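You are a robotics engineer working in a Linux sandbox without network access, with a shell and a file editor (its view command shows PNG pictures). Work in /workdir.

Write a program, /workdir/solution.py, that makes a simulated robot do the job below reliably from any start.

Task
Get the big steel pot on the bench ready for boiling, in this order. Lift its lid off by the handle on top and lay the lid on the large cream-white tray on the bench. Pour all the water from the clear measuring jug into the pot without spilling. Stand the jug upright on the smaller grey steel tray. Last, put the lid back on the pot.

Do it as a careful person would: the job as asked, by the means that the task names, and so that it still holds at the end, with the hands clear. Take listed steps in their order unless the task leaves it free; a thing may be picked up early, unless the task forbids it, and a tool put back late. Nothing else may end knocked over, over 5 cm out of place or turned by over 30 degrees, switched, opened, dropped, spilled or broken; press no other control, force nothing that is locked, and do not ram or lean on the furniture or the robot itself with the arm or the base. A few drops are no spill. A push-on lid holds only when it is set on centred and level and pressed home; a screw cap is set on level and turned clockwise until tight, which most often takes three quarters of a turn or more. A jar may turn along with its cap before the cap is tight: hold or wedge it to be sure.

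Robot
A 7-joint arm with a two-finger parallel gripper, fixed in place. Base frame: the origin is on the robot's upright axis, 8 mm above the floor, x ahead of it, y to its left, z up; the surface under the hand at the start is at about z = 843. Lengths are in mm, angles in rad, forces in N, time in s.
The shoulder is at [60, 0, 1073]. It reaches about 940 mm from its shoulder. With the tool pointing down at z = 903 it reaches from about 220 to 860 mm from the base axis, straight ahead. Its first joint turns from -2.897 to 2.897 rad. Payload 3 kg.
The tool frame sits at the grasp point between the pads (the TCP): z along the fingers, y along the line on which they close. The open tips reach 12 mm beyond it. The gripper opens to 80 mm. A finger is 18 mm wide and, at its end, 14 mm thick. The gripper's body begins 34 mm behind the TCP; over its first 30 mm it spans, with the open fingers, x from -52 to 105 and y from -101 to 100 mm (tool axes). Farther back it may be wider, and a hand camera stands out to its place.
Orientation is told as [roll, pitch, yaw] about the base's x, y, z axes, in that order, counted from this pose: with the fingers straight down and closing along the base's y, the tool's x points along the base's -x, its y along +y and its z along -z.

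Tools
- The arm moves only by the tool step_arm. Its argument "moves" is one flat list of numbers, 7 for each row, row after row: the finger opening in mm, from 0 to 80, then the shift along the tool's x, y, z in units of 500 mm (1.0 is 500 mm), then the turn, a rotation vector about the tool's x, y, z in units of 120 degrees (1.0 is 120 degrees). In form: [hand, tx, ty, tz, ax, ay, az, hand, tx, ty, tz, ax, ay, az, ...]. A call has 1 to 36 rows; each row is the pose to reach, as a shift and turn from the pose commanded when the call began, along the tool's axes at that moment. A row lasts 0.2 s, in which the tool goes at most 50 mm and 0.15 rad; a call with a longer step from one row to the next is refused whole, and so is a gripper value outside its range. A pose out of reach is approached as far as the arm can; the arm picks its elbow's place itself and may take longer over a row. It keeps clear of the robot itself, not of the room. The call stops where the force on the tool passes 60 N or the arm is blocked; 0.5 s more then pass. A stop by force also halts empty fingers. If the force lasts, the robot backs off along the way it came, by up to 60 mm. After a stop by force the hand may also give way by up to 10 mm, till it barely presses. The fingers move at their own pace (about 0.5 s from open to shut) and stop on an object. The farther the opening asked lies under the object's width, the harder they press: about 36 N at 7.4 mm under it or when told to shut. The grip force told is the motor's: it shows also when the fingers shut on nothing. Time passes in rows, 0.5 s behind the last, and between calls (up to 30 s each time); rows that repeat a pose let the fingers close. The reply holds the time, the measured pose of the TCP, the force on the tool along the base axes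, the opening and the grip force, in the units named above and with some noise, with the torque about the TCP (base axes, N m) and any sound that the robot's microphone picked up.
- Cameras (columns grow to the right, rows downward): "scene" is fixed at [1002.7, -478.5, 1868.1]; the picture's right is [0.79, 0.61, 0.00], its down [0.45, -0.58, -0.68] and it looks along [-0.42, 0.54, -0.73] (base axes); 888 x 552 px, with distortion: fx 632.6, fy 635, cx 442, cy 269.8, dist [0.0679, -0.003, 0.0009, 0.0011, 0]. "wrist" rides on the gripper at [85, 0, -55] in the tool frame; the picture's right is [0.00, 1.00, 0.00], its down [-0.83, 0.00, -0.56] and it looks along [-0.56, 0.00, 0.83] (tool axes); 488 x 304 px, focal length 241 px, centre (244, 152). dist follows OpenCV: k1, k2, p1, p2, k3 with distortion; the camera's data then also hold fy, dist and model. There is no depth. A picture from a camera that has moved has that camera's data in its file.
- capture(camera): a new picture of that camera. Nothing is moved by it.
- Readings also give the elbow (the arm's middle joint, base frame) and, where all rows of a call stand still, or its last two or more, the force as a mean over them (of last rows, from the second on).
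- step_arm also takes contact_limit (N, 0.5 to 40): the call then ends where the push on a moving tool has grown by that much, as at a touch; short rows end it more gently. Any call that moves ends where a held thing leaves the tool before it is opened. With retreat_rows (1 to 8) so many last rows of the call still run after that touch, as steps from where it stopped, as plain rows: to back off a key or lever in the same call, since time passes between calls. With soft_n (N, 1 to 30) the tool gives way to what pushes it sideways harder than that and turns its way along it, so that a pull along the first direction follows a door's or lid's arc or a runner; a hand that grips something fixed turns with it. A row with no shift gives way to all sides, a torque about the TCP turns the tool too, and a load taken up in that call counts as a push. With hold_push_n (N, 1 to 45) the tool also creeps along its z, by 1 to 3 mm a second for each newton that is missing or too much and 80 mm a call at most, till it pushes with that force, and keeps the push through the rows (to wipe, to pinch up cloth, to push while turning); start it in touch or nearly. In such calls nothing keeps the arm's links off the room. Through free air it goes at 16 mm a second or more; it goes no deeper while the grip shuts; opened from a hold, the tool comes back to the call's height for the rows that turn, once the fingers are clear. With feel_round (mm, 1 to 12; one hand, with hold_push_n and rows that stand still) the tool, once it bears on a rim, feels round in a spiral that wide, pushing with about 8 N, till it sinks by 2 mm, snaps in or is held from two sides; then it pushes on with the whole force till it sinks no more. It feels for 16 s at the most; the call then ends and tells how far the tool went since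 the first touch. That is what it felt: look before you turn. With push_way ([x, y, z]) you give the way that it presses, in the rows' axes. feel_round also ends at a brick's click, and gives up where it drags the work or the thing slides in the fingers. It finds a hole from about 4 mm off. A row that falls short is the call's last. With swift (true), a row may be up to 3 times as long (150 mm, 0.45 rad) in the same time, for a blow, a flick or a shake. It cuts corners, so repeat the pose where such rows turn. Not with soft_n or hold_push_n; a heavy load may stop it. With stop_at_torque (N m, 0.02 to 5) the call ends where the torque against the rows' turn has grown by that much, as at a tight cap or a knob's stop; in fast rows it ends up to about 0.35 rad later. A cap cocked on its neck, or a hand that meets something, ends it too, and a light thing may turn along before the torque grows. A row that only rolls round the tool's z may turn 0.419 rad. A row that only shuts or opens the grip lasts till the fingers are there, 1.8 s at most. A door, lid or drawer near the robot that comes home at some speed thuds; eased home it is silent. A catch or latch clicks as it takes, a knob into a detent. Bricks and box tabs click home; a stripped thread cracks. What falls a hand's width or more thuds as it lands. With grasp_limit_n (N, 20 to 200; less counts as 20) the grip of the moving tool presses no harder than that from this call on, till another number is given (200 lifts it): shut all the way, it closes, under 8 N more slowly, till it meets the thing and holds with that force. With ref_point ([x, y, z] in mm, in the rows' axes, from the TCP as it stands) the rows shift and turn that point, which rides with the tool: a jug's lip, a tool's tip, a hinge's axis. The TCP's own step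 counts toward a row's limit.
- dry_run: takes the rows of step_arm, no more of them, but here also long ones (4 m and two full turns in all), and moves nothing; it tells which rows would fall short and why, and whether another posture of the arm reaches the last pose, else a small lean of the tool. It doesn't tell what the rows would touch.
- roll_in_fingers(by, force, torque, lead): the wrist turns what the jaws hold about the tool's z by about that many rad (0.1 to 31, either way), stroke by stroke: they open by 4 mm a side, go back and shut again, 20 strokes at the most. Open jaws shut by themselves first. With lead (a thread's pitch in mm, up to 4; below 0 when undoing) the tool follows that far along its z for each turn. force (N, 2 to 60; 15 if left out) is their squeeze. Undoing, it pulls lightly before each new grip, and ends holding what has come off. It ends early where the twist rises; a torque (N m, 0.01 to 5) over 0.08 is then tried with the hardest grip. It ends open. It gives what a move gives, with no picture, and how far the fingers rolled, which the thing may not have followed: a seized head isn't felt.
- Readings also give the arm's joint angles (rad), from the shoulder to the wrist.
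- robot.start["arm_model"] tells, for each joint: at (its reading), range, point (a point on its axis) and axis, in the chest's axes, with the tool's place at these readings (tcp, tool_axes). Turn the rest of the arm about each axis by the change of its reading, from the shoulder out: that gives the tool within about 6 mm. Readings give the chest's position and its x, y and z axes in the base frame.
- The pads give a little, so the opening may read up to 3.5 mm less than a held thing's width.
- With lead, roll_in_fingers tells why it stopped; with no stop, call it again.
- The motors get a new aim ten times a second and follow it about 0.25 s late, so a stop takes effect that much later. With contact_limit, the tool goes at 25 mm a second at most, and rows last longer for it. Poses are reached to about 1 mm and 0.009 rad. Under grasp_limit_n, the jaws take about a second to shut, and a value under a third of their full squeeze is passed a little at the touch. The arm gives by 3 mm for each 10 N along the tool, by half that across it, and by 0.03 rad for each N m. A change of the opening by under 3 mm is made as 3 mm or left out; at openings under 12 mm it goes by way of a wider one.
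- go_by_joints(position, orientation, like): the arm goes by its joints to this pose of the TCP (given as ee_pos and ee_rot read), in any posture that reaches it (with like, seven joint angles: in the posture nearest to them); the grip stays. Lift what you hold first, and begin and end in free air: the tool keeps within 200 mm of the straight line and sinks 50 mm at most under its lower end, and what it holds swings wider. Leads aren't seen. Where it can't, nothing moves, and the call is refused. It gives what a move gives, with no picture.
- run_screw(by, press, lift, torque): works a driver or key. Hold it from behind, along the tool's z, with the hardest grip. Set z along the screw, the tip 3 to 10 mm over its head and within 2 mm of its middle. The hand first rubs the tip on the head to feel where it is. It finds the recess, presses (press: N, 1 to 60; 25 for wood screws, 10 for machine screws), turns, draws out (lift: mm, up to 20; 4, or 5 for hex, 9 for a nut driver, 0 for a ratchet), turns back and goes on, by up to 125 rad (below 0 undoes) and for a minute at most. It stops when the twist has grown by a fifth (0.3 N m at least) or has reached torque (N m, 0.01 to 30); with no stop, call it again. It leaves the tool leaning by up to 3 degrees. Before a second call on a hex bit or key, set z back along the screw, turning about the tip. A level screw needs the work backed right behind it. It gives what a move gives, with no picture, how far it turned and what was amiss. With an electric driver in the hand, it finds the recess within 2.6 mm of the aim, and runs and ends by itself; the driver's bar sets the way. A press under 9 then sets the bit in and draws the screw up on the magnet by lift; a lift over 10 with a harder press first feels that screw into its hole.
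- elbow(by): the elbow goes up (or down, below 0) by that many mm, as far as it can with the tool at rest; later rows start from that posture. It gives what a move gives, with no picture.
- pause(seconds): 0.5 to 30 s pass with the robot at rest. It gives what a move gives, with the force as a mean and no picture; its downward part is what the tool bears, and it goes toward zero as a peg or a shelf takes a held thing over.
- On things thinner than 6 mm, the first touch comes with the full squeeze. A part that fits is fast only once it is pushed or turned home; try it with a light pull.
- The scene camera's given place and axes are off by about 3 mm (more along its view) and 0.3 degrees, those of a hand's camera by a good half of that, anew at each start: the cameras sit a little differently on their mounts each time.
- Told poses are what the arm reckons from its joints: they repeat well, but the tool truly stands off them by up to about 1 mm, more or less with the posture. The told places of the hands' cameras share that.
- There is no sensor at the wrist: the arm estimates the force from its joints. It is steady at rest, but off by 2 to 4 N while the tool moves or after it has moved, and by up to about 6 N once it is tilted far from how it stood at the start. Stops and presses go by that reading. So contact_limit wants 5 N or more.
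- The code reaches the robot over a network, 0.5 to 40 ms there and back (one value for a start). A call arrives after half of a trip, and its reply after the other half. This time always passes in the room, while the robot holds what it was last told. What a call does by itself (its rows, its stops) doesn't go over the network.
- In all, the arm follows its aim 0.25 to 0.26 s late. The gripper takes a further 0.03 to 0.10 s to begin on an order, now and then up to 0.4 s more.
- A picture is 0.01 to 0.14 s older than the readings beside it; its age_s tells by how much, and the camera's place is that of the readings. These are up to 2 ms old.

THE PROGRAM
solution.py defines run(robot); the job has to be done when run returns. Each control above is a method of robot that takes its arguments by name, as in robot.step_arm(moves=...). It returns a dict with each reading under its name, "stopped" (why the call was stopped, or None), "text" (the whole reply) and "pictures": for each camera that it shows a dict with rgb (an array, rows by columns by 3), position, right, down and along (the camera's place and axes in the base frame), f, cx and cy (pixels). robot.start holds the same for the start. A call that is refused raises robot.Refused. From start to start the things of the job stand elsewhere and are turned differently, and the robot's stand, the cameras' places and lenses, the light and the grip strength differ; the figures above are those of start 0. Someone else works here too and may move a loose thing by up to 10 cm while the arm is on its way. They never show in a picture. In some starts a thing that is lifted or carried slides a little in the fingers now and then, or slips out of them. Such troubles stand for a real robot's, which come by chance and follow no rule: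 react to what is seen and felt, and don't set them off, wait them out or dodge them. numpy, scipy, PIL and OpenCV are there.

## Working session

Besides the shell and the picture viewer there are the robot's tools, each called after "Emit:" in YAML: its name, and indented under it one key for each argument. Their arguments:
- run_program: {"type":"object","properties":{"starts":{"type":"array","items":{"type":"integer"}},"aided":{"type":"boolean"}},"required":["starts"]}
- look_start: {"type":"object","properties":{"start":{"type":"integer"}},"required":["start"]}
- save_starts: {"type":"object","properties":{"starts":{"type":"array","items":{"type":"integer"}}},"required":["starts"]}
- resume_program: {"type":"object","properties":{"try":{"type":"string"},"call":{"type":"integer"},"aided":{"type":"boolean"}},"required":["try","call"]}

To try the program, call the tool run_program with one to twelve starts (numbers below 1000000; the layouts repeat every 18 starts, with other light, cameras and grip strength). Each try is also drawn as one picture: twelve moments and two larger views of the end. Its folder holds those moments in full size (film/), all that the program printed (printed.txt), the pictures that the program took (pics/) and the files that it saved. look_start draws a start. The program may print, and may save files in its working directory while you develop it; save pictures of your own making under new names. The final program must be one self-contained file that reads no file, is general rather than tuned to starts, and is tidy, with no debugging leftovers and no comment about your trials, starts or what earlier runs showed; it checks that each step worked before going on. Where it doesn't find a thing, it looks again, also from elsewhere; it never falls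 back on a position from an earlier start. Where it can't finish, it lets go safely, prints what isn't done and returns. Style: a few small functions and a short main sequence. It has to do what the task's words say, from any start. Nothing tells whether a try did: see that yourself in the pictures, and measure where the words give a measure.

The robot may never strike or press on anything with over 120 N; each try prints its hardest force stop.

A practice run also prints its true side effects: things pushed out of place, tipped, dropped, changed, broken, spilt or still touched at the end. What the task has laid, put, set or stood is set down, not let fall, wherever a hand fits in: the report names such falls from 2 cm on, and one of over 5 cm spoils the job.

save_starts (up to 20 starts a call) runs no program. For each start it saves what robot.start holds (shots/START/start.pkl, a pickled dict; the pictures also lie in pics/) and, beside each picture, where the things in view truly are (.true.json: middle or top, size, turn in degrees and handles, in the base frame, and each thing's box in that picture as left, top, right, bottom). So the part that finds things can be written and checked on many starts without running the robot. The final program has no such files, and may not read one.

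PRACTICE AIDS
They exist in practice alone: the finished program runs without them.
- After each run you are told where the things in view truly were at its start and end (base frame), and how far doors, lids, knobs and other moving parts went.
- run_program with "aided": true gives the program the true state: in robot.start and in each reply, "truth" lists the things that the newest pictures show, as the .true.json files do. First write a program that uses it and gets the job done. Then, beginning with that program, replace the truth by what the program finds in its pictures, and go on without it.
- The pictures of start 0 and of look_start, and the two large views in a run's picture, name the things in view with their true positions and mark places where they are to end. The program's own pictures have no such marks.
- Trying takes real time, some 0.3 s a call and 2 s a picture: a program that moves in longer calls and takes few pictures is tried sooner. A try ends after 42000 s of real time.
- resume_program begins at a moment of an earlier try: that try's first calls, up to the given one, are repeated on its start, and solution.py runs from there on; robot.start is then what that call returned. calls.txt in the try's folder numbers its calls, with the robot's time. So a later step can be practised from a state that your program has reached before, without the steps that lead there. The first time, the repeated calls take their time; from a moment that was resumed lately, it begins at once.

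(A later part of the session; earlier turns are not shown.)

View /workdir/pics/sc0.png

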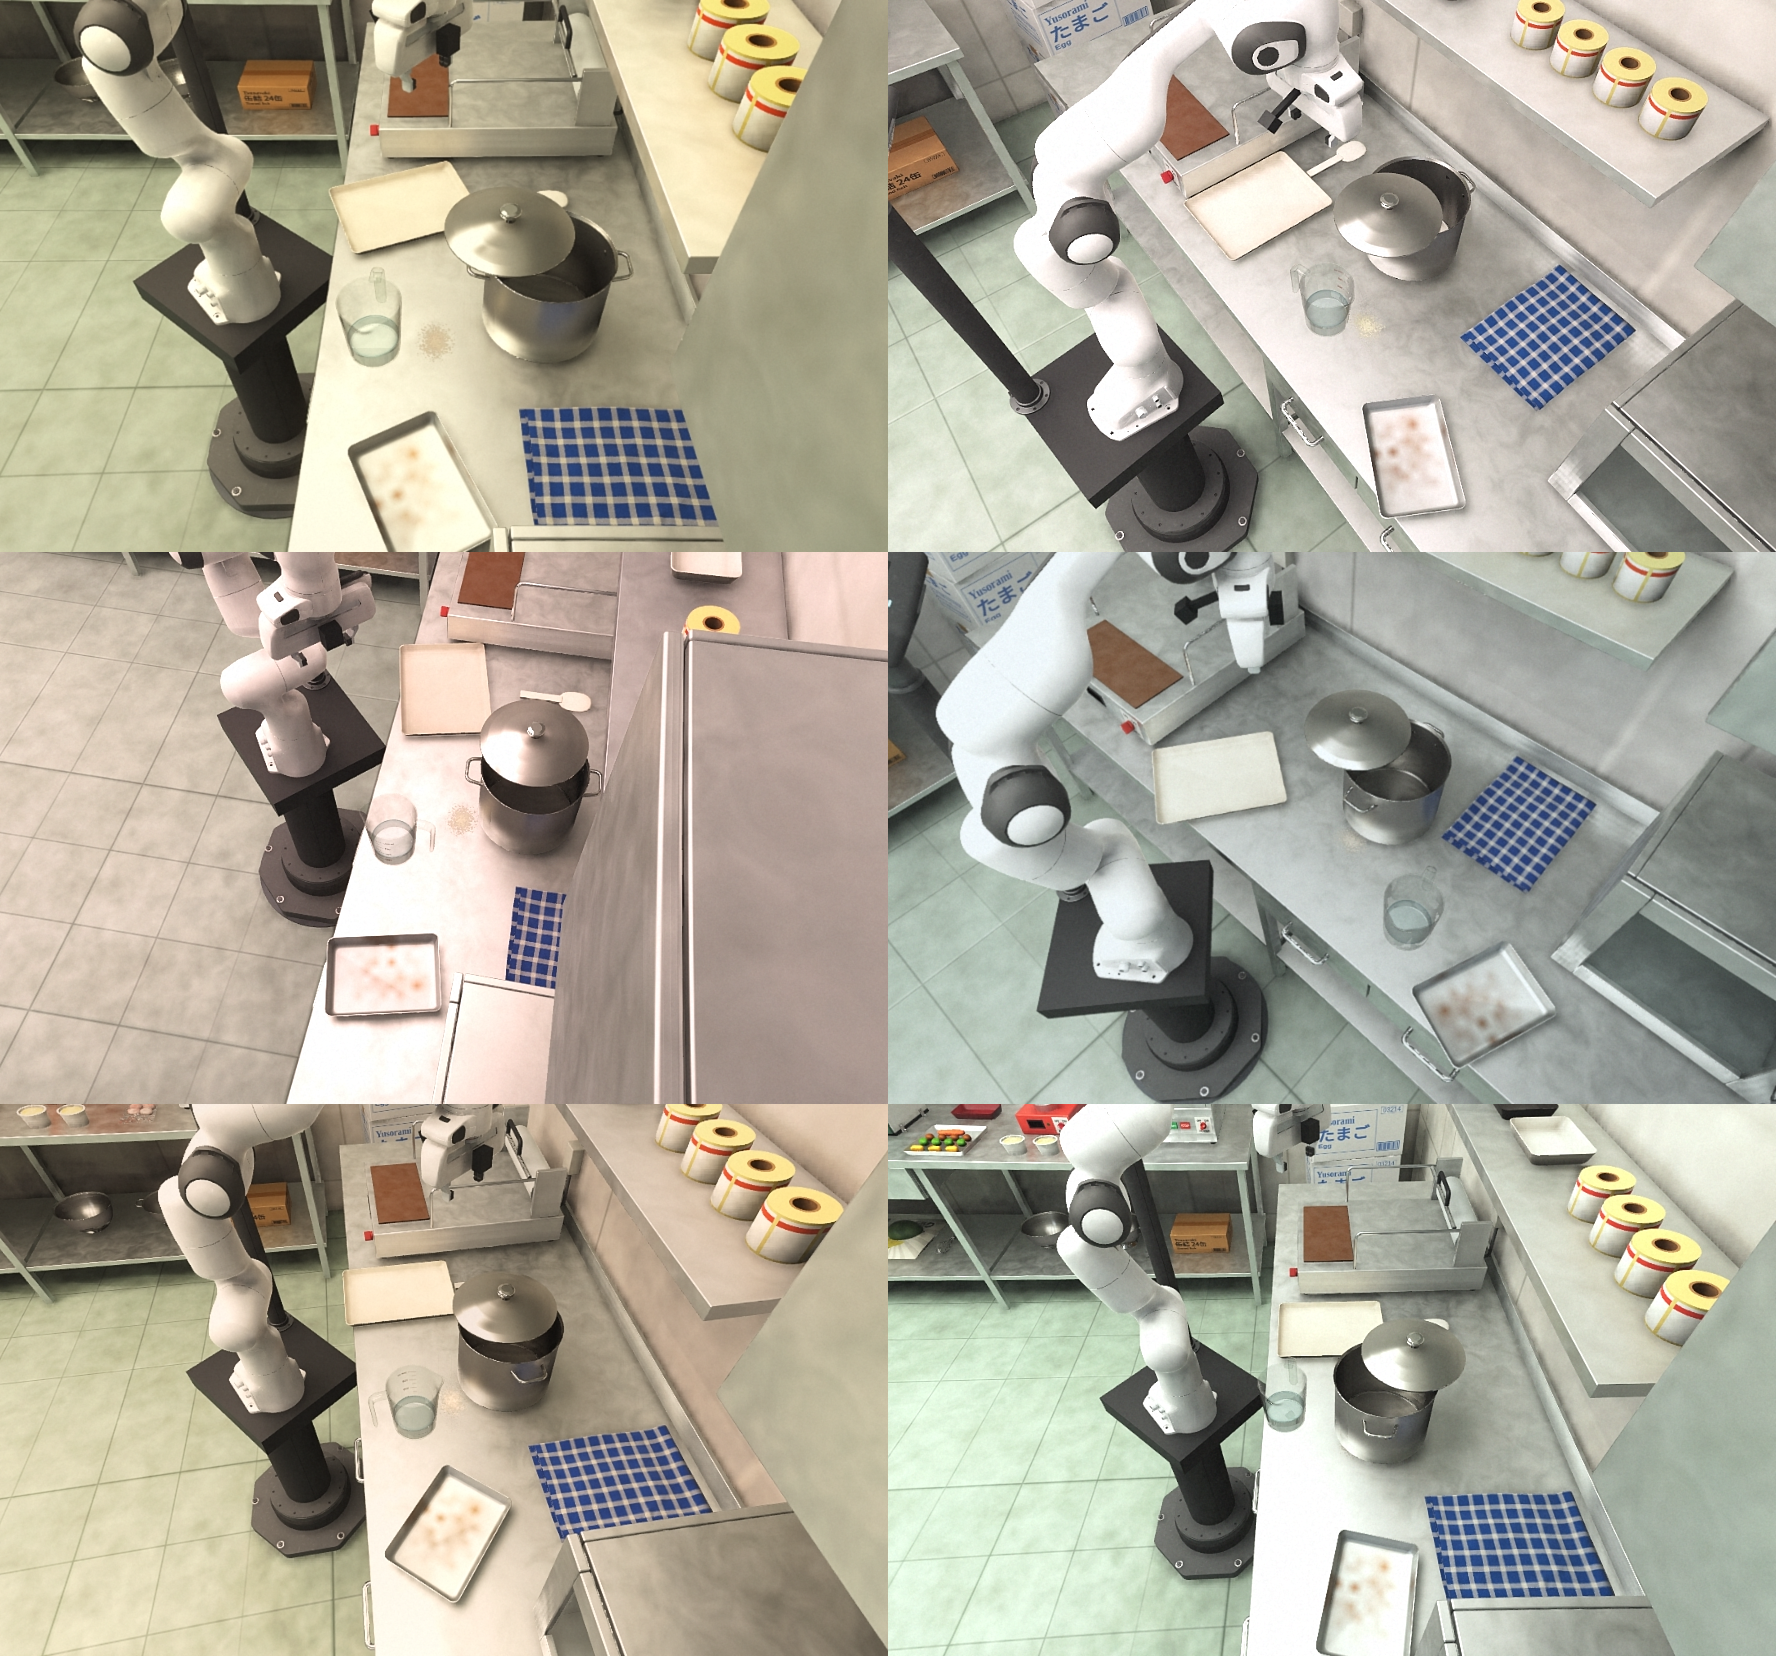

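View /workdir/pics/sc1.png

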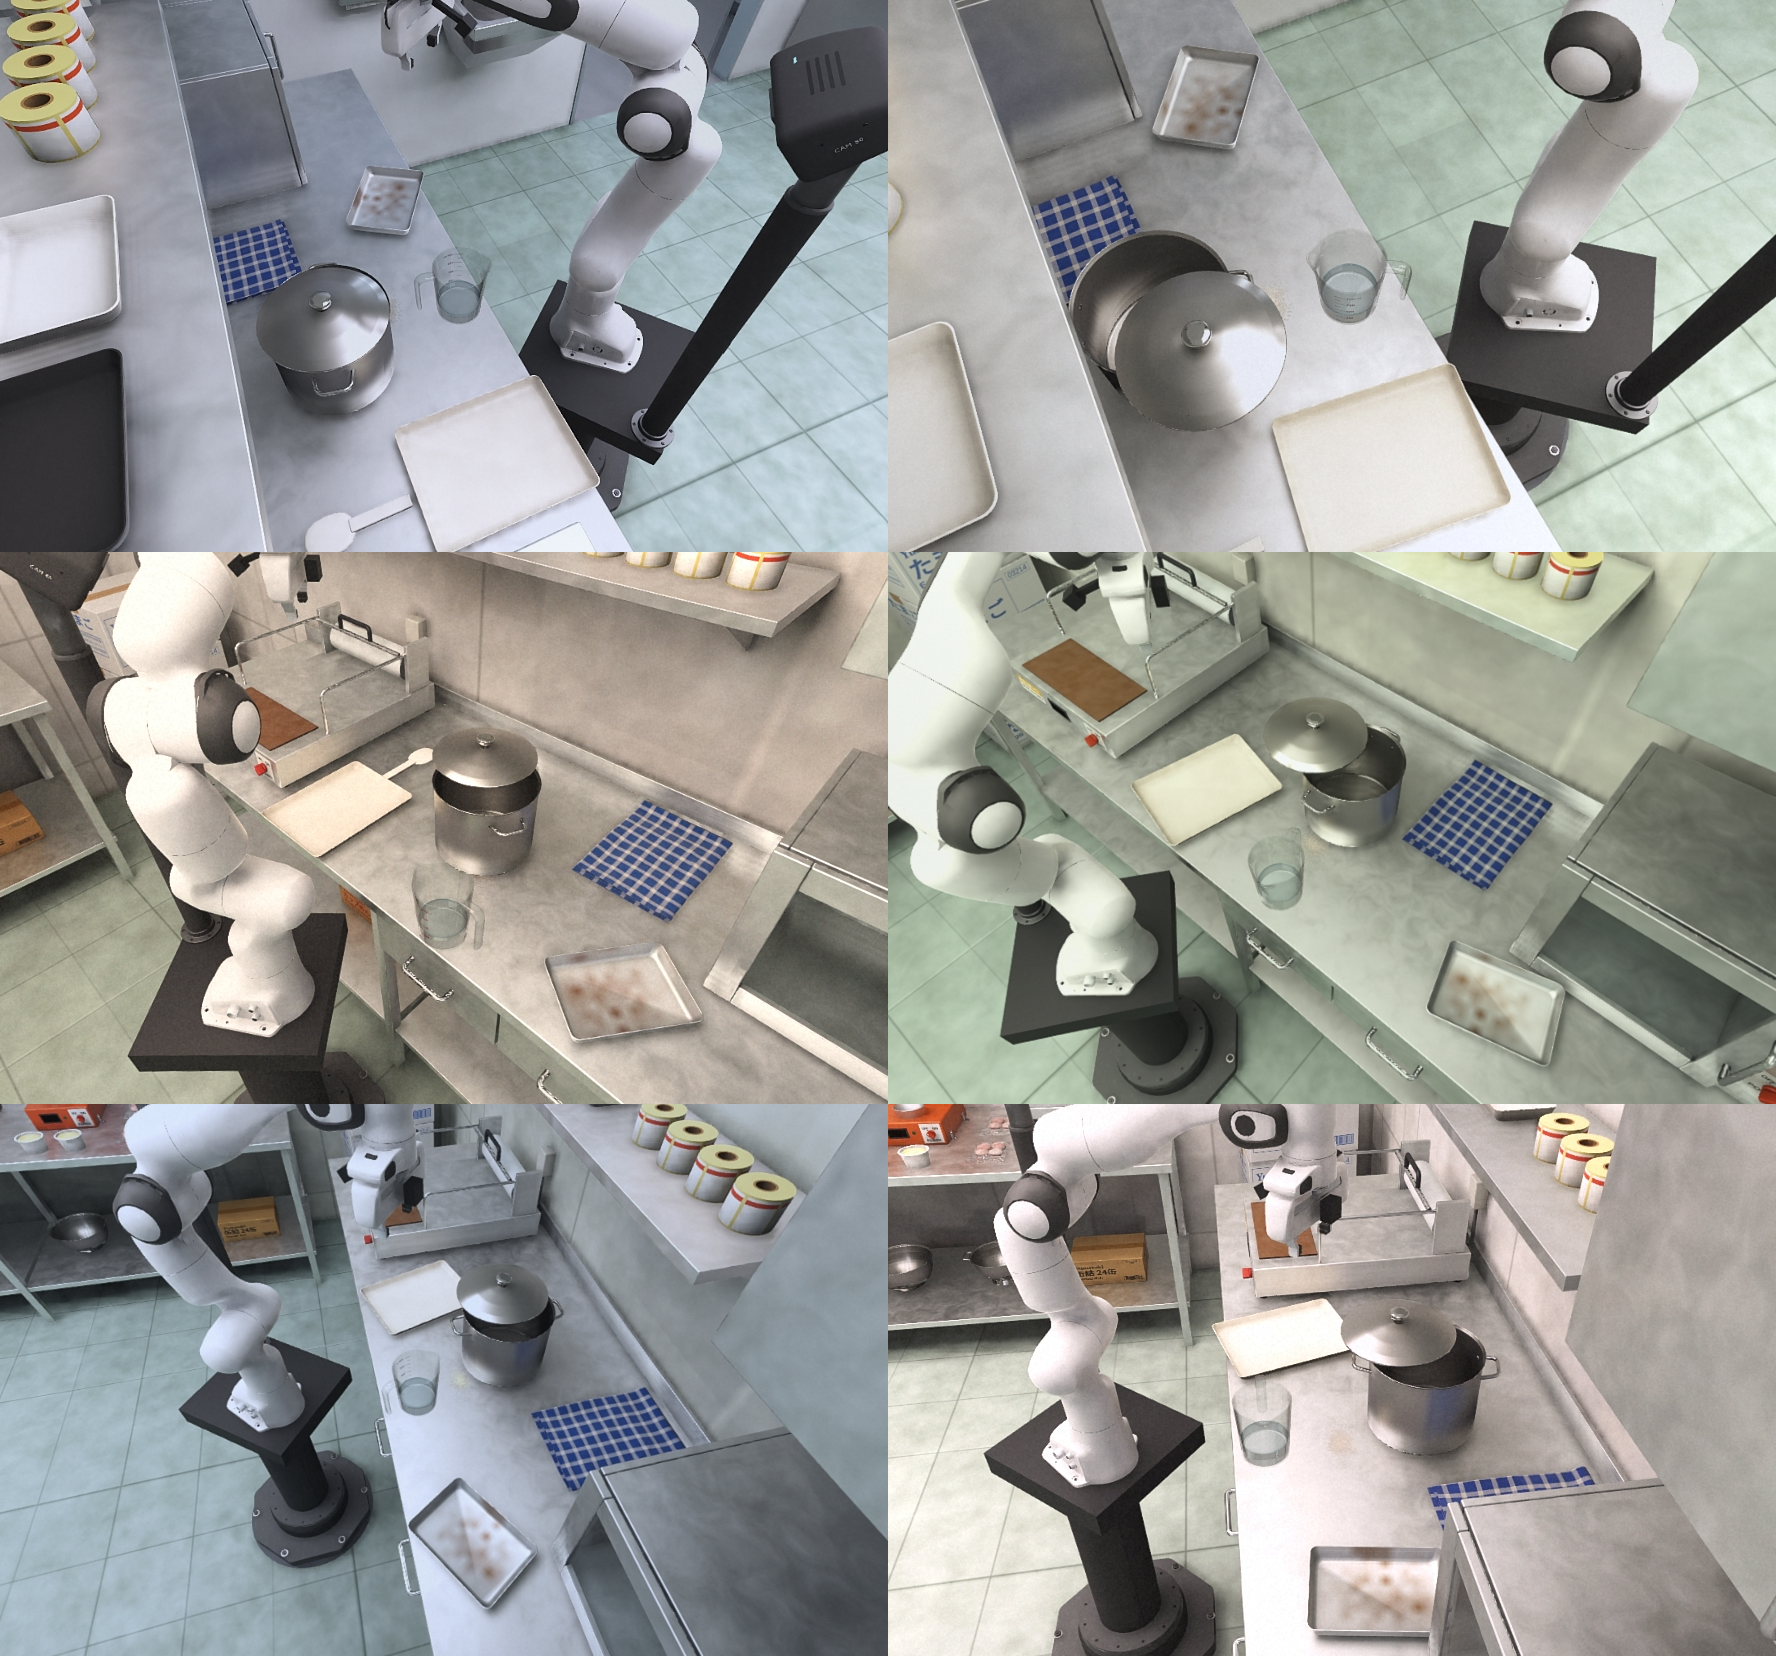

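View /workdir/pics/sc2.png

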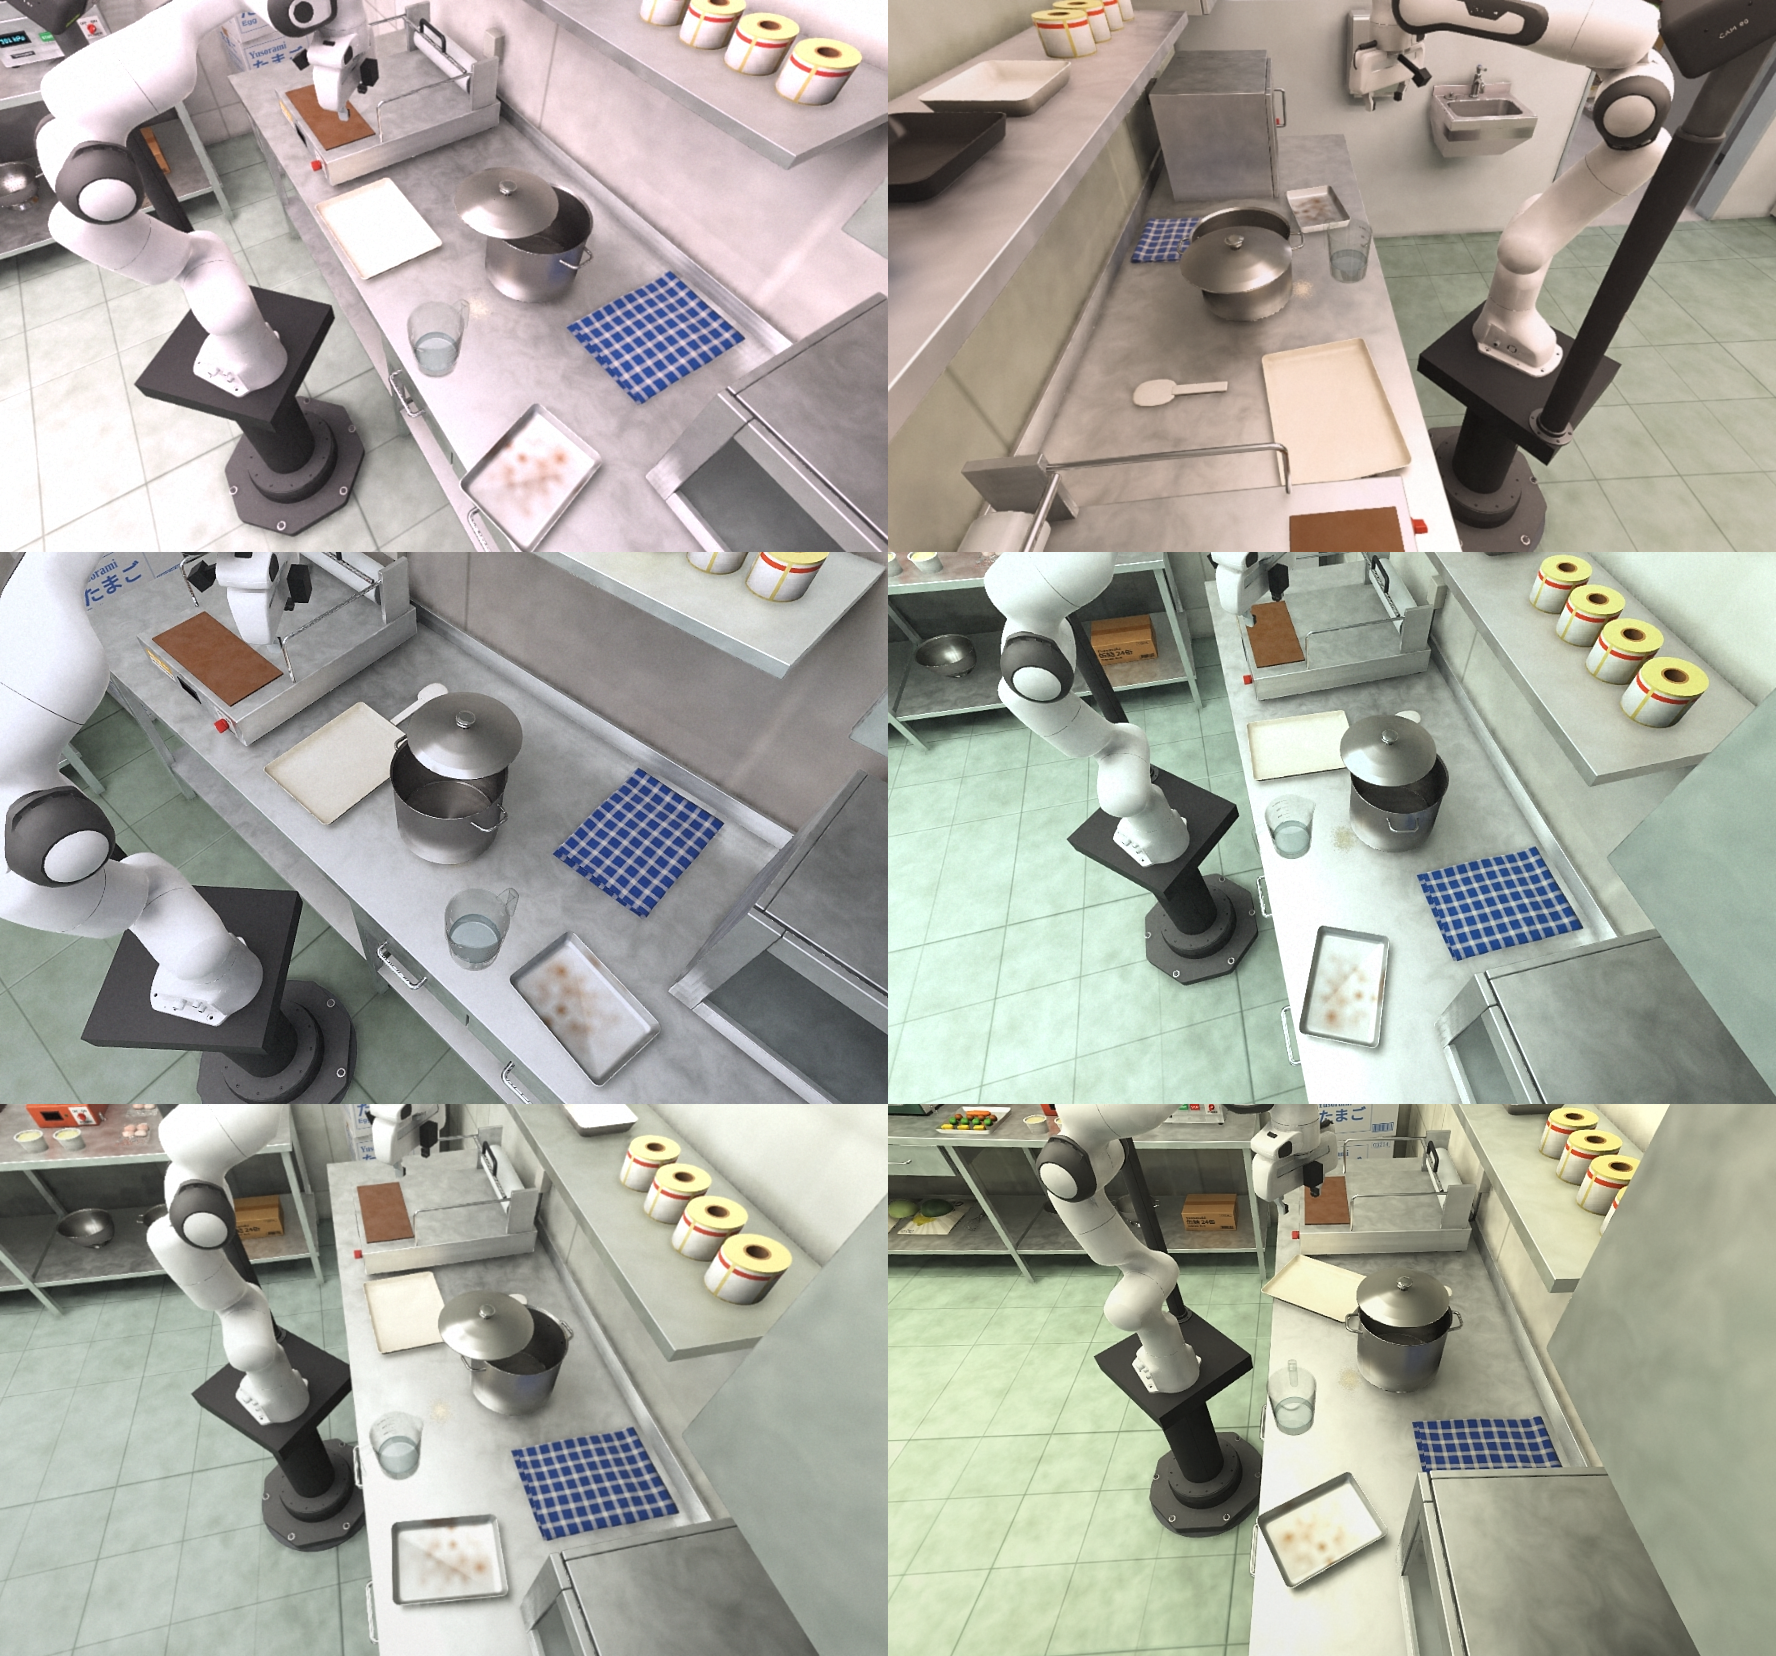

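View /workdir/pics/wr.png

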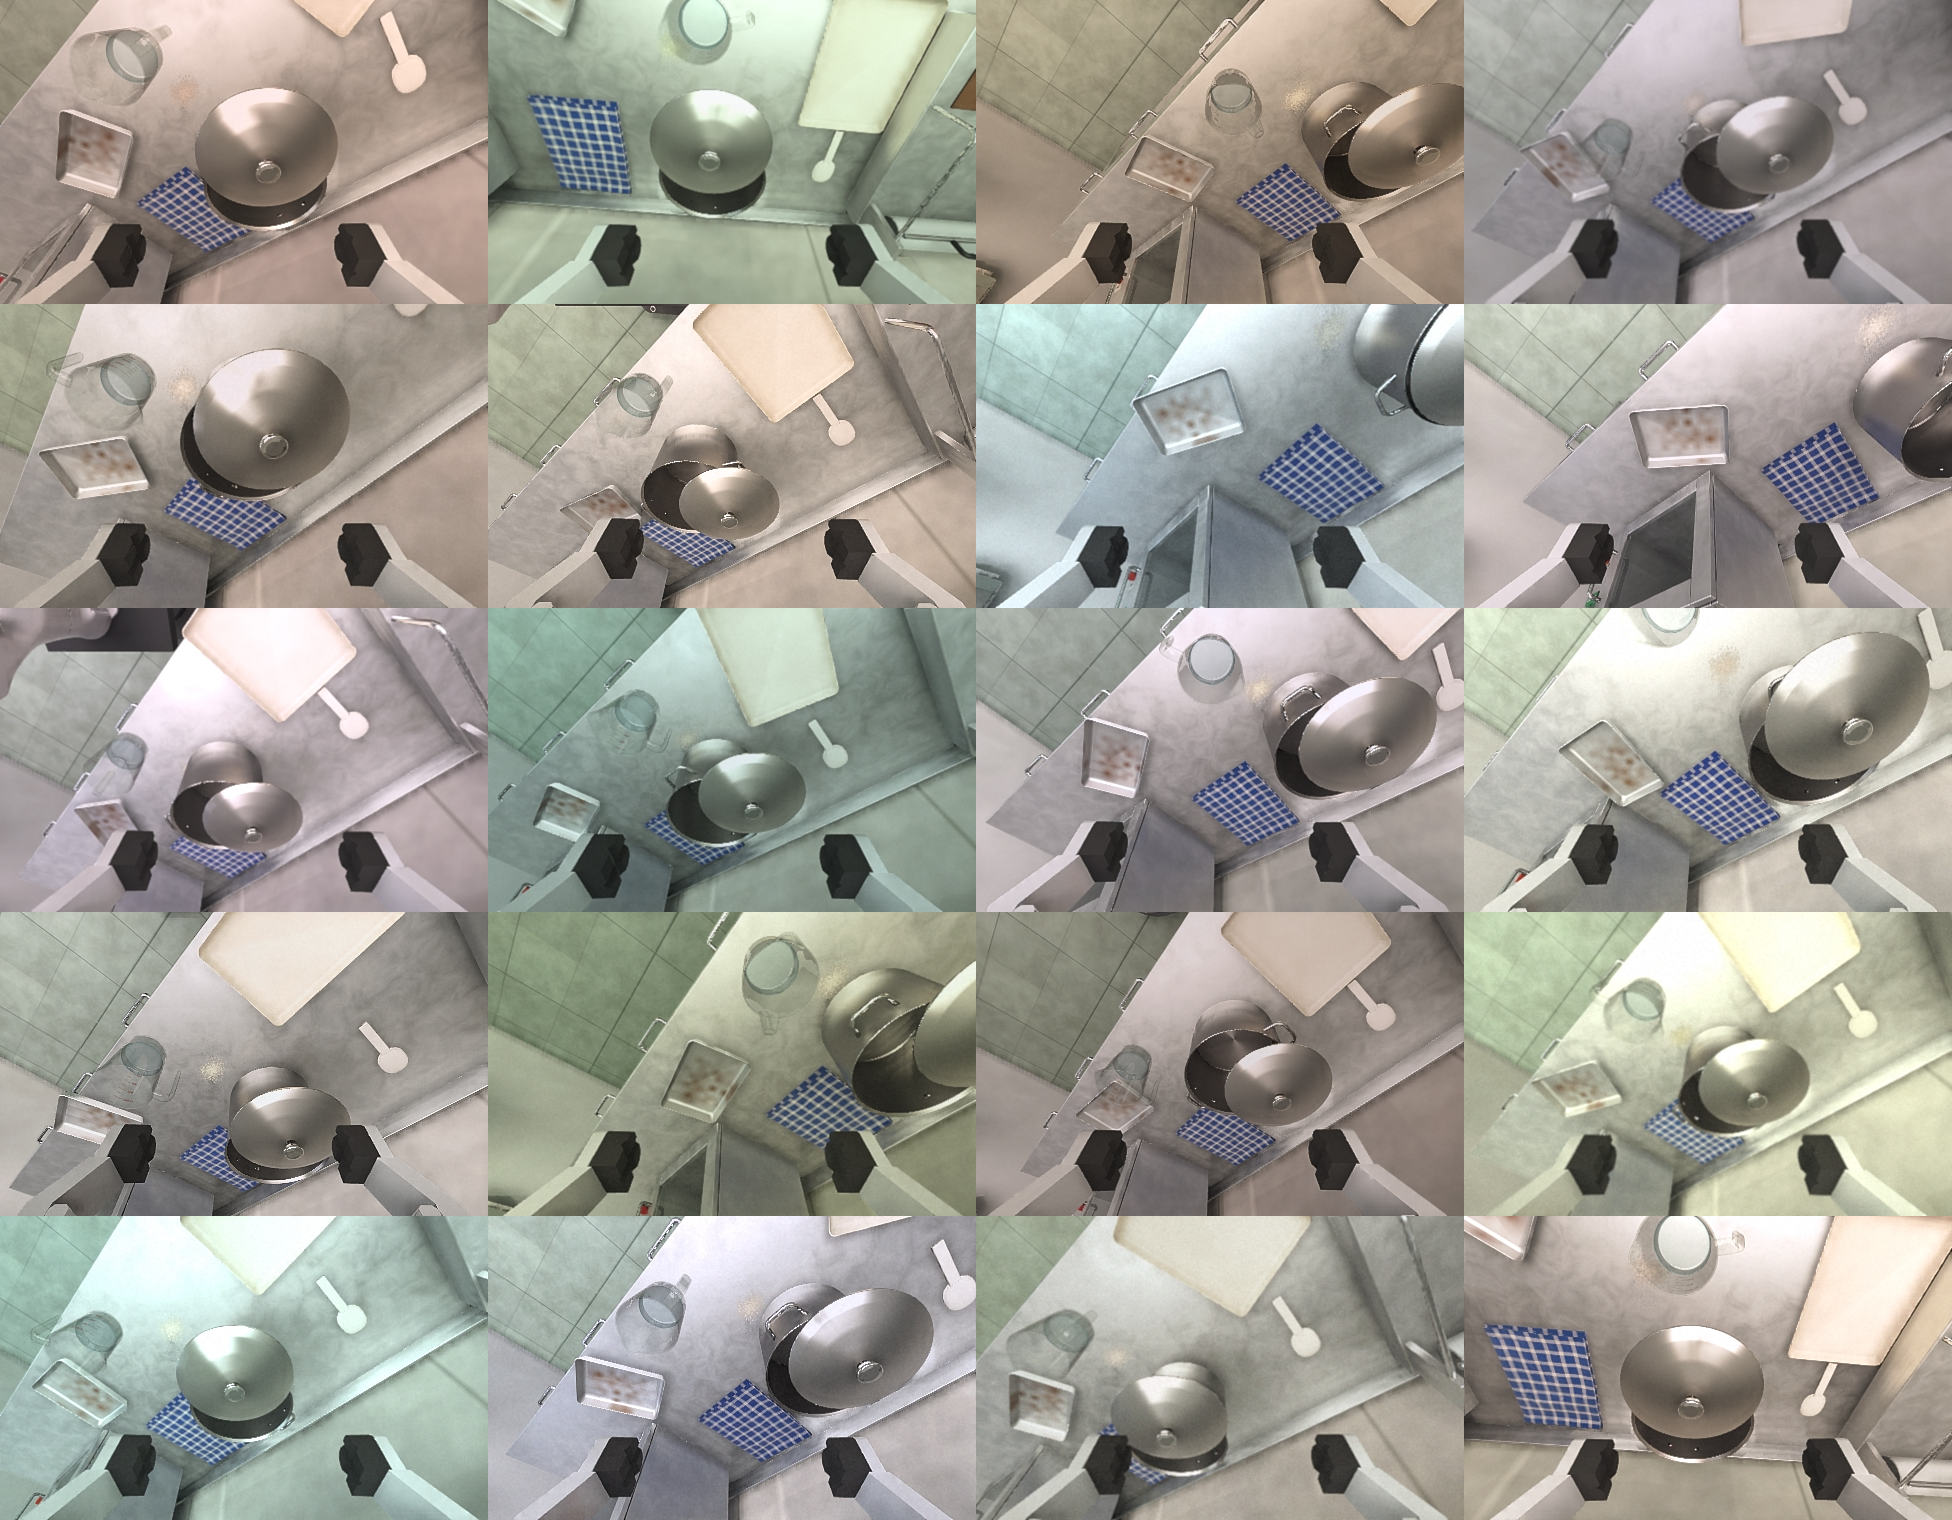

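```bash
cd /workdir && cat > dev.py <<'E'
import json,pickle,numpy as np,cv2
def load(s):
    d=pickle.load(open(f'/workdir/shots/{s}/start.pkl','rb'))
    T={}
    for c in('scene','wrist'):
        for t in json.load(open(f'/workdir/shots/{s}/pics/000_{c}.true.json'))['things']:
            T.setdefault(t['name'],t)
    return d,T
def proj(c,P):
    P=np.asarray(P,float)-c['position']
    z=P@np.asarray(c['along']);x=P@np.asarray(c['right'])/z;y=P@np.asarray(c['down'])/z
    if 'dist' in c:
        k1,k2,p1,p2,k3=c['dist'];r=x*x+y*y;k=1+k1*r+k2*r*r+k3*r**3
        x,y=x*k+2*p1*x*y+p2*(r+2*x*x),y*k+p1*(r+2*y*y)+2*p2*x*y
    return np.stack([c['cx']+c['f']*x,c['cy']+c.get('fy',c['f'])*y],-1)
def ray(c,uv):
    K=np.array([[c['f'],0,c['cx']],[0,c.get('fy',c['f']),c['cy']],[0,0,1.]])
    x,y=cv2.undistortPoints(np.array([[uv]],float),K,np.array(c.get('dist',[0]*5),float))[0,0]
    return np.asarray(c['along'])+x*np.asarray(c['right'])+y*np.asarray(c['down'])
def frame(T):
    l=T['stock pot lid'];a=np.radians(l['yaw'])
    R=np.array([[np.cos(a),-np.sin(a),0],[np.sin(a),np.cos(a),0],[0,0,1]])
    o=np.array([*l['centre'][:2],T['stock pot']['foot_top_z'][0]])
    return o,R
E
python3 - <<'E'
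from dev import *
np.set_printoptions(precision=0,suppress=True)
for s in range(18):
    d,T=load(s);o,R=frame(T);f=lambda p:((np.array(p)-o)@R)[:2]
    ly=T['stock pot lid']['yaw']
    print(s,'shoulder',f([60,0,0]),*[(n[:5],f(T[n]['centre']).round().tolist(),round((T[n]['yaw']-ly+180)%360-180)) for n in('stock pot','measuring jug','customer tray','greasy tray')])
def tri(obs):
    A=np.zeros((3,3));b=np.zeros(3);L=[]
    for s,uv in obs:
        d,T=load(s);o,R=frame(T);c=d['pictures']['scene']
        p=(c['position']-o)@R;r=ray(c,uv)@R;r/=np.linalg.norm(r)
        M=np.eye(3)-np.outer(r,r);A+=M;b+=M@p;L.append((M,p))
    x=np.linalg.solve(A,b);return x,[round(np.linalg.norm(M@(x-p))) for M,p in L]
def pl(s,uv,z):
    d,T=load(s);o,R=frame(T);c=d['pictures']['scene']
    p=(c['position']-o)@R;r=ray(c,uv)@R;return p+r*(z-p[2])/r[2]
print('shelf corner top',tri([(1,(1655-888,196)),(3,(1540-888,660-552)),(4,(708,1307-1104)),(5,(1593-888,1385-1104)),(14,(783,667-552)),(12,(792,158))]))
print('shelf corner bottom',tri([(1,(1651-888,207)),(4,(706,1320-1104)),(14,(781,679-552)),(12,(789,170))]))
print('oven top front-left',tri([(1,(1614-888,403)),(4,(570,1535-1104)),(14,(757,913-552)),(12,(722,393)),(13,(1268-888,91))]))
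print('oven foot',pl(1,(1548-888,482),0),pl(14,(670,992-552),0))
print('bench edge',pl(0,(300,470),0),pl(0,(345,200),0),pl(14,(350,903-552),0))
print('wall foot',pl(14,(600,735-552),0),pl(12,(650,235),0))
print('wrapper',pl(14,(248,745-552),10),pl(14,(415,635-552),10),pl(0,(382,156),10))
print('cabinet corner',tri([(1,(1695-888,262)),(3,(1708-888,720-552)),(4,(742,1357-1104)),(15,(1608-888,855-552)),(10,(714,1320-1104))]))
print('wrapper bar',tri([(14,(282,640-552)),(0,(452,80)),(12,(380,100)),(13,(1283-888,447))]))
E
```

```text
0 shoulder [ -87. -574.] ('stock', [53.0, 74.0], 89) ('measu', [113.0, -258.0], 174) ('custo', [-280.0, -215.0], -70) ('greas', [425.0, -164.0], 26)
1 shoulder [-128. -600.] ('stock', [-6.0, 98.0], 81) ('measu', [26.0, -206.0], -167) ('custo', [-342.0, -138.0], 90) ('greas', [408.0, -270.0], -30)
2 shoulder [ -72. -622.] ('stock', [65.0, 12.0], 93) ('measu', [217.0, -271.0], 87) ('custo', [-286.0, -255.0], -167) ('greas', [529.0, -238.0], -77)
3 shoulder [ -74. -600.] ('stock', [116.0, 1.0], 90) ('measu', [346.0, -216.0], 102) ('custo', [-263.0, -232.0], -125) ('greas', [558.0, -258.0], 69)
4 shoulder [ -87. -599.] ('stock', [52.0, 3.0], -173) ('measu', [161.0, -254.0], -83) ('custo', [-300.0, -229.0], 90) ('greas', [440.0, -203.0], -41)
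5 shoulder [ -92. -595.] ('stock', [63.0, -71.0], 168) ('measu', [12.0, -310.0], 167) ('custo', [-301.0, -181.0], 90) ('greas', [485.0, -138.0], -14)
6 shoulder [ -52. -587.] ('stock', [7.0, -4.0], 169) ('measu', [51.0, -287.0], 82) ('custo', [-302.0, -217.0], 90) ('greas', [445.0, -260.0], 149)
7 shoulder [ -15. -602.] ('stock', [107.0, 39.0], 78) ('measu', [51.0, -283.0], -121) ('custo', [-226.0, -197.0], 82) ('greas', [587.0, -213.0], -36)
8 shoulder [ -32. -612.] ('stock', [56.0, -60.0], -28) ('measu', [183.0, -323.0], 0) ('custo', [-301.0, -220.0], 90) ('greas', [506.0, -209.0], 53)
9 shoulder [ -73. -601.] ('stock', [114.0, -1.0], 90) ('measu', [134.0, -275.0], 107) ('custo', [-213.0, -190.0], 76) ('greas', [642.0, -198.0], 15)
10 shoulder [  -5. -658.] ('stock', [56.0, -0.0], 90) ('measu', [159.0, -287.0], -66) ('custo', [-250.0, -177.0], -75) ('greas', [552.0, -244.0], -150)
11 shoulder [ -25. -662.] ('stock', [66.0, 46.0], -104) ('measu', [98.0, -302.0], 179) ('custo', [-275.0, -219.0], 105) ('greas', [498.0, -140.0], -100)
12 shoulder [ -99. -657.] ('stock', [73.0, 46.0], 6) ('measu', [177.0, -287.0], 106) ('custo', [-259.0, -233.0], 1) ('greas', [498.0, -274.0], -76)
13 shoulder [   3. -671.] ('stock', [112.0, -0.0], 90) ('measu', [180.0, -266.0], 34) ('custo', [-272.0, -183.0], -171) ('greas', [499.0, -207.0], -169)
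14 shoulder [ -71. -653.] ('stock', [38.0, -88.0], -6) ('measu', [286.0, -259.0], 83) ('custo', [-263.0, -140.0], 90) ('greas', [509.0, -222.0], -9)
15 shoulder [ -71. -639.] ('stock', [78.0, 6.0], 167) ('measu', [100.0, -294.0], -75) ('custo', [-243.0, -183.0], 87) ('greas', [490.0, -237.0], 156)
16 shoulder [ -82. -581.] ('stock', [57.0, 75.0], -79) ('measu', [244.0, -288.0], -72) ('custo', [-274.0, -170.0], -177) ('greas', [494.0, -208.0], -97)
17 shoulder [ -15. -672.] ('stock', [54.0, -0.0], 90) ('measu', [235.0, -293.0], -180) ('custo', [-284.0, -216.0], -121) ('greas', [545.0, -230.0], 117)
shelf corner top (array([417., 125., 556.]), [31, 119, 8, 7, 37, 40])
shelf corner bottom (array([463., 101., 577.]), [3, 3, 3, 8])
oven top front-left (array([617., -74., 358.]), [8, 4, 4, 3, 6])
oven foot [614. -83.   0.] [615. -78.   0.]
bench edge [ 380. -367.    0.] [-316. -363.    0.] [  27. -382.    0.]
wall foot [135. 378.   0.] [160. 407.   0.]
wrapper [-483. -271.   10.] [-478.  317.   10.] [-479. -282.   10.]
cabinet corner (array([564.,  51., 604.]), [10, 13, 28, 8, 3])
wrapper bar (array([-481.,  -94.,  230.]), [6, 7, 22, 11])
```

```bash
cd /workdir && cat > base.py <<'E'
import pickle
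import numpy as np, cv2
from scipy.spatial.transform import Rotation as Rot
np.set_printoptions(precision=2,suppress=True,linewidth=160)
DOWN=np.diag([-1.,1,-1]);Z=np.array([0,0,1.])
def rot(axis,deg): return Rot.from_rotvec(np.radians(deg)*np.asarray(axis,float)).as_matrix()
def heading(deg): return np.array([np.cos(np.radians(deg)),np.sin(np.radians(deg)),0])
def tool(yaw,lean=0): return rot(Z,yaw)@rot([0,1,0],-lean)@DOWN
class Arm:
    def __init__(s,robot): s.robot=robot;s.last=robot.start;s.grip=80 if robot.start['finger_gap']>70 else 0;s.n=0
    @property
    def p(s): return np.array(s.last['ee_pos'],float)
    @property
    def R(s): return Rot.from_euler('xyz',s.last['ee_rot']).as_matrix()@DOWN
    def path(s,poses,mm=45,rad=.13,**kw):
        pts=[];p,R=s.p,s.R;p0,R0=p,R
        for q,S in poses:
            w=Rot.from_matrix(R.T@S).as_rotvec()
            n=int(max(np.linalg.norm(q-p)/mm,np.linalg.norm(w)/rad))+1
            pts+=[(p+(q-p)*k/n,R@Rot.from_rotvec(w*k/n).as_matrix()) for k in range(1,n+1)]
            p,R=q,S
        while pts:
            part,pts=pts[:36],pts[36:];m=[]
            for q,S in part: m+=[s.grip,*(R0.T@(q-p0)/500),*np.degrees(Rot.from_matrix(R0.T@S).as_rotvec())/120]
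            s.last=s.robot.step_arm(moves=[float(v) for v in m],**kw)
            p0,R0=part[-1]
            if s.last['stopped']: print('STOP',s.last['stopped']);return False
        return True
    def go(s,p,R=None,**kw): return s.path([(np.asarray(p,float),s.R if R is None else R)],**kw)
    def hand(s,g,**kw):
        s.grip=g;s.last=s.robot.step_arm(moves=[g,0,0,0,0,0,0]*2,**kw)
    def snap(s,cam='wrist',tag=''):
        r=s.robot.capture(camera=cam);s.n+=1
        pickle.dump(dict(r),open(f'v{s.n:02d}_{cam}{tag}.pkl','wb'));return r
    def say(s,tag,*names):
        l=s.last;print(tag,'t',l['time'],l['ee_pos'],l['ee_rot'],'F',l['contact_force'],'T',l['torque'],'gap',l['finger_gap'],l['gripper_force'])
        if names:
            T=truth(s.snap('scene'))
            for n in names:
                for k,t in T.items():
                    if n in k: print('     ',{a:b for a,b in t.items() if a not in('box','size')})
def truth(r): return {t['name']:t for t in (r['truth']['things'] if isinstance(r['truth'],dict) else r['truth'])}
def view(target,yaw,lean,dist):
    R=tool(yaw,lean);return np.asarray(target)-R@(np.array([85,0,-55.])+dist*np.array([-.56,0,.83])),R
E
cat base.py > solution.py; cat >> solution.py <<'E'
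def run(robot):
    a=Arm(robot);T=truth(robot.start);j=T['measuring jug'];z0=j['foot_top_z'][0]
    c=np.array(j['centre']);hy=j['yaw']
    for yaw,lean,d in[(32,-20,330),(32,-34,280),(32,0,260),(-40,10,260)]:
        a.go(*view(c,yaw,lean,d));a.say('view');a.snap()
    print(a.last['text']);print(a.last.keys(),a.last['pictures'].keys())
    a.go(a.p+Z*150,tool(30,0))
    k=np.array(T['stock pot lid']['handles'][0])
    for yaw,lean,d in[(30,0,260),(30,20,200),(30,40,220)]:
        a.go(*view(k,yaw,lean,d));a.say('view');a.snap()
    r=robot.dry_run(moves=[80,0,0,-.1,0,0,0, 80,-1.5,0,0,0,0,0]);print(r)
    r=robot.dry_run(moves=[80,0,0,-.1,0,0,0, 80,0,0,-.1,0,0,1.2,80,0,0,-.1,0,0,2.2]);print(r)
    r=robot.dry_run(moves=[80,0,0,-.1,0,0,0]);print(r)
    a.go(a.p+Z*100,tool(0,0))
    a.go(view(c,-58,20,260)[0]+Z*250,tool(-58,20))
    a.go(*view(c,-58,20,260));a.snap()
E
```

```text
(no output)
```

Emit:
run_program:
  starts: [0]
  aided: true

```text
start 0: the program ran to its end; ended at 21 s after 22 calls; force stops 0; side effects: none; picture: runs/002_start0/film.png
truly, at the start (base frame, mm): stock pot lid middle [566.0, 285.0, 1064.0], turned -52.0 degrees; customer tray middle [224.0, 373.0, 852.0], turned -122.0 degrees; measuring jug middle [432.0, 37.0, 915.0], turned 122.0 degrees; stock pot middle [657.0, 289.0, 938.0], turned 37.0 degrees; greasy tray middle [698.0, -151.0, 857.0], turned -26.0 degrees; empty food tray middle [653.0, 558.0, 1455.0], turned -52.0 degrees; label roll middle [803.0, 370.0, 1471.0], turned -56.0 degrees
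truly, at the end (base frame, mm): stock pot lid middle [566.0, 285.0, 1064.0], turned -52.0 degrees; customer tray middle [224.0, 373.0, 852.0], turned -122.0 degrees; measuring jug middle [432.0, 37.0, 915.0], turned 122.0 degrees; stock pot middle [657.0, 289.0, 938.0], turned 37.0 degrees; greasy tray middle [698.0, -151.0, 857.0], turned -26.0 degrees; packing bench drawer one middle [488.0, 4.0, 714.0], slid to 0.0 (shut 0.0, open 288.0)
truly, parts that move: packing bench drawer one slides from 0 (shut) to 288 (open) mm: 0 at the start, 0 to 0 on the way, 0 at the end
.0], 'size': [308.0, 243.0, 191.0], 'yaw': 37.0, 'tilt': 0, 'foot_top_z': [842.0, 1034.0], 'handles': [[777.0, 379.0, 1004.0], [537.0, 199.0, 1004.0]]}, {'name': 'greasy tray', 'centre': [698.0, -151.0, 857.0], 'size': [240.0, 170.0, 30.0], 'yaw': -26.0, 'tilt': 0, 'foot_top_z': [842.0, 872.0]}], 'pictures': {}}
{'stopped': None, 'text': "would fall short: row 3 (row 3: the arm would meet the robot's body; short by 0.0 mm and 2.007 rad; another posture of the arm reaches the last pose)", 'would fall short': "row 3 (row 3: the arm would meet the robot's body; short by 0.0 mm and 2.007 rad; another posture of the arm reaches the last pose)", 'truth': [{'name': 'stock pot lid', 'centre': [566.0, 285.0, 1064.0], 'size': [245.0, 245.0, 60.0], 'yaw': -52.0, 'tilt': 0, 'foot_top_z': [1034.0, 1094.0], 'handles': [[566.0, 285.0, 1088.0]]}, {'name': 'customer tray', 'centre': [224.0, 373.0, 852.0], 'size': [320.0, 240.0, 20.0], 'yaw': -122.0, 'tilt': 0, 'foot_top_z': [842.0, 862.0]}, {'name': 'measuring jug', 'centre': [432.0, 37.0, 915.0], 'size': [173.0, 120.0, 145.0], 'yaw': 122.0, 'tilt': 0, 'foot_top_z': [842.0, 987.0], 'handles': [[389.0, 105.0, 922.0]]}, {'name': 'stock pot', 'centre': [657.0, 289.0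, 938.0], 'size': [308.0, 243.0, 191.0], 'yaw': 37.0, 'tilt': 0, 'foot_top_z': [842.0, 1034.0], 'handles': [[777.0, 379.0, 1004.0], [537.0, 199.0, 1004.0]]}, {'name': 'greasy tray', 'centre': [698.0, -151.0, 857.0], 'size': [240.0, 170.0, 30.0], 'yaw': -26.0, 'tilt': 0, 'foot_top_z': [842.0, 872.0]}], 'pictures': {}}
{'stopped': None, 'text': 'every row is in reach', 'every row is in reach': '', 'truth': [{'name': 'stock pot lid', 'centre': [566.0, 285.0, 1064.0], 'size': [245.0, 245.0, 60.0], 'yaw': -52.0, 'tilt': 0, 'foot_top_z': [1034.0, 1094.0], 'handles': [[566.0, 285.0, 1088.0]]}, {'name': 'customer tray', 'centre': [224.0, 373.0, 852.0], 'size': [320.0, 240.0, 20.0], 'yaw': -122.0, 'tilt': 0, 'foot_top_z': [842.0, 862.0]}, {'name': 'measuring jug', 'centre': [432.0, 37.0, 915.0], 'size': [173.0, 120.0, 145.0], 'yaw': 122.0, 'tilt': 0, 'foot_top_z': [842.0, 987.0], 'handles': [[389.0, 105.0, 922.0]]}, {'name': 'stock pot', 'centre': [657.0, 289.0, 938.0], 'size': [308.0, 243.0, 191.0], 'yaw': 37.0, 'tilt': 0, 'foot_top_z': [842.0, 1034.0], 'handles': [[777.0, 379.0, 1004.0], [537.0, 199.0, 1004.0]]}, {'name': 'greasy tray', 'centre': [698.0, -151.0, 857.0], 'size': [240.0, 170.0, 30.0], 'yaw': -26.0, 'tilt': 0, 'foot_top_z': [842.0, 872.0]}], 'pictures': {}}
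```

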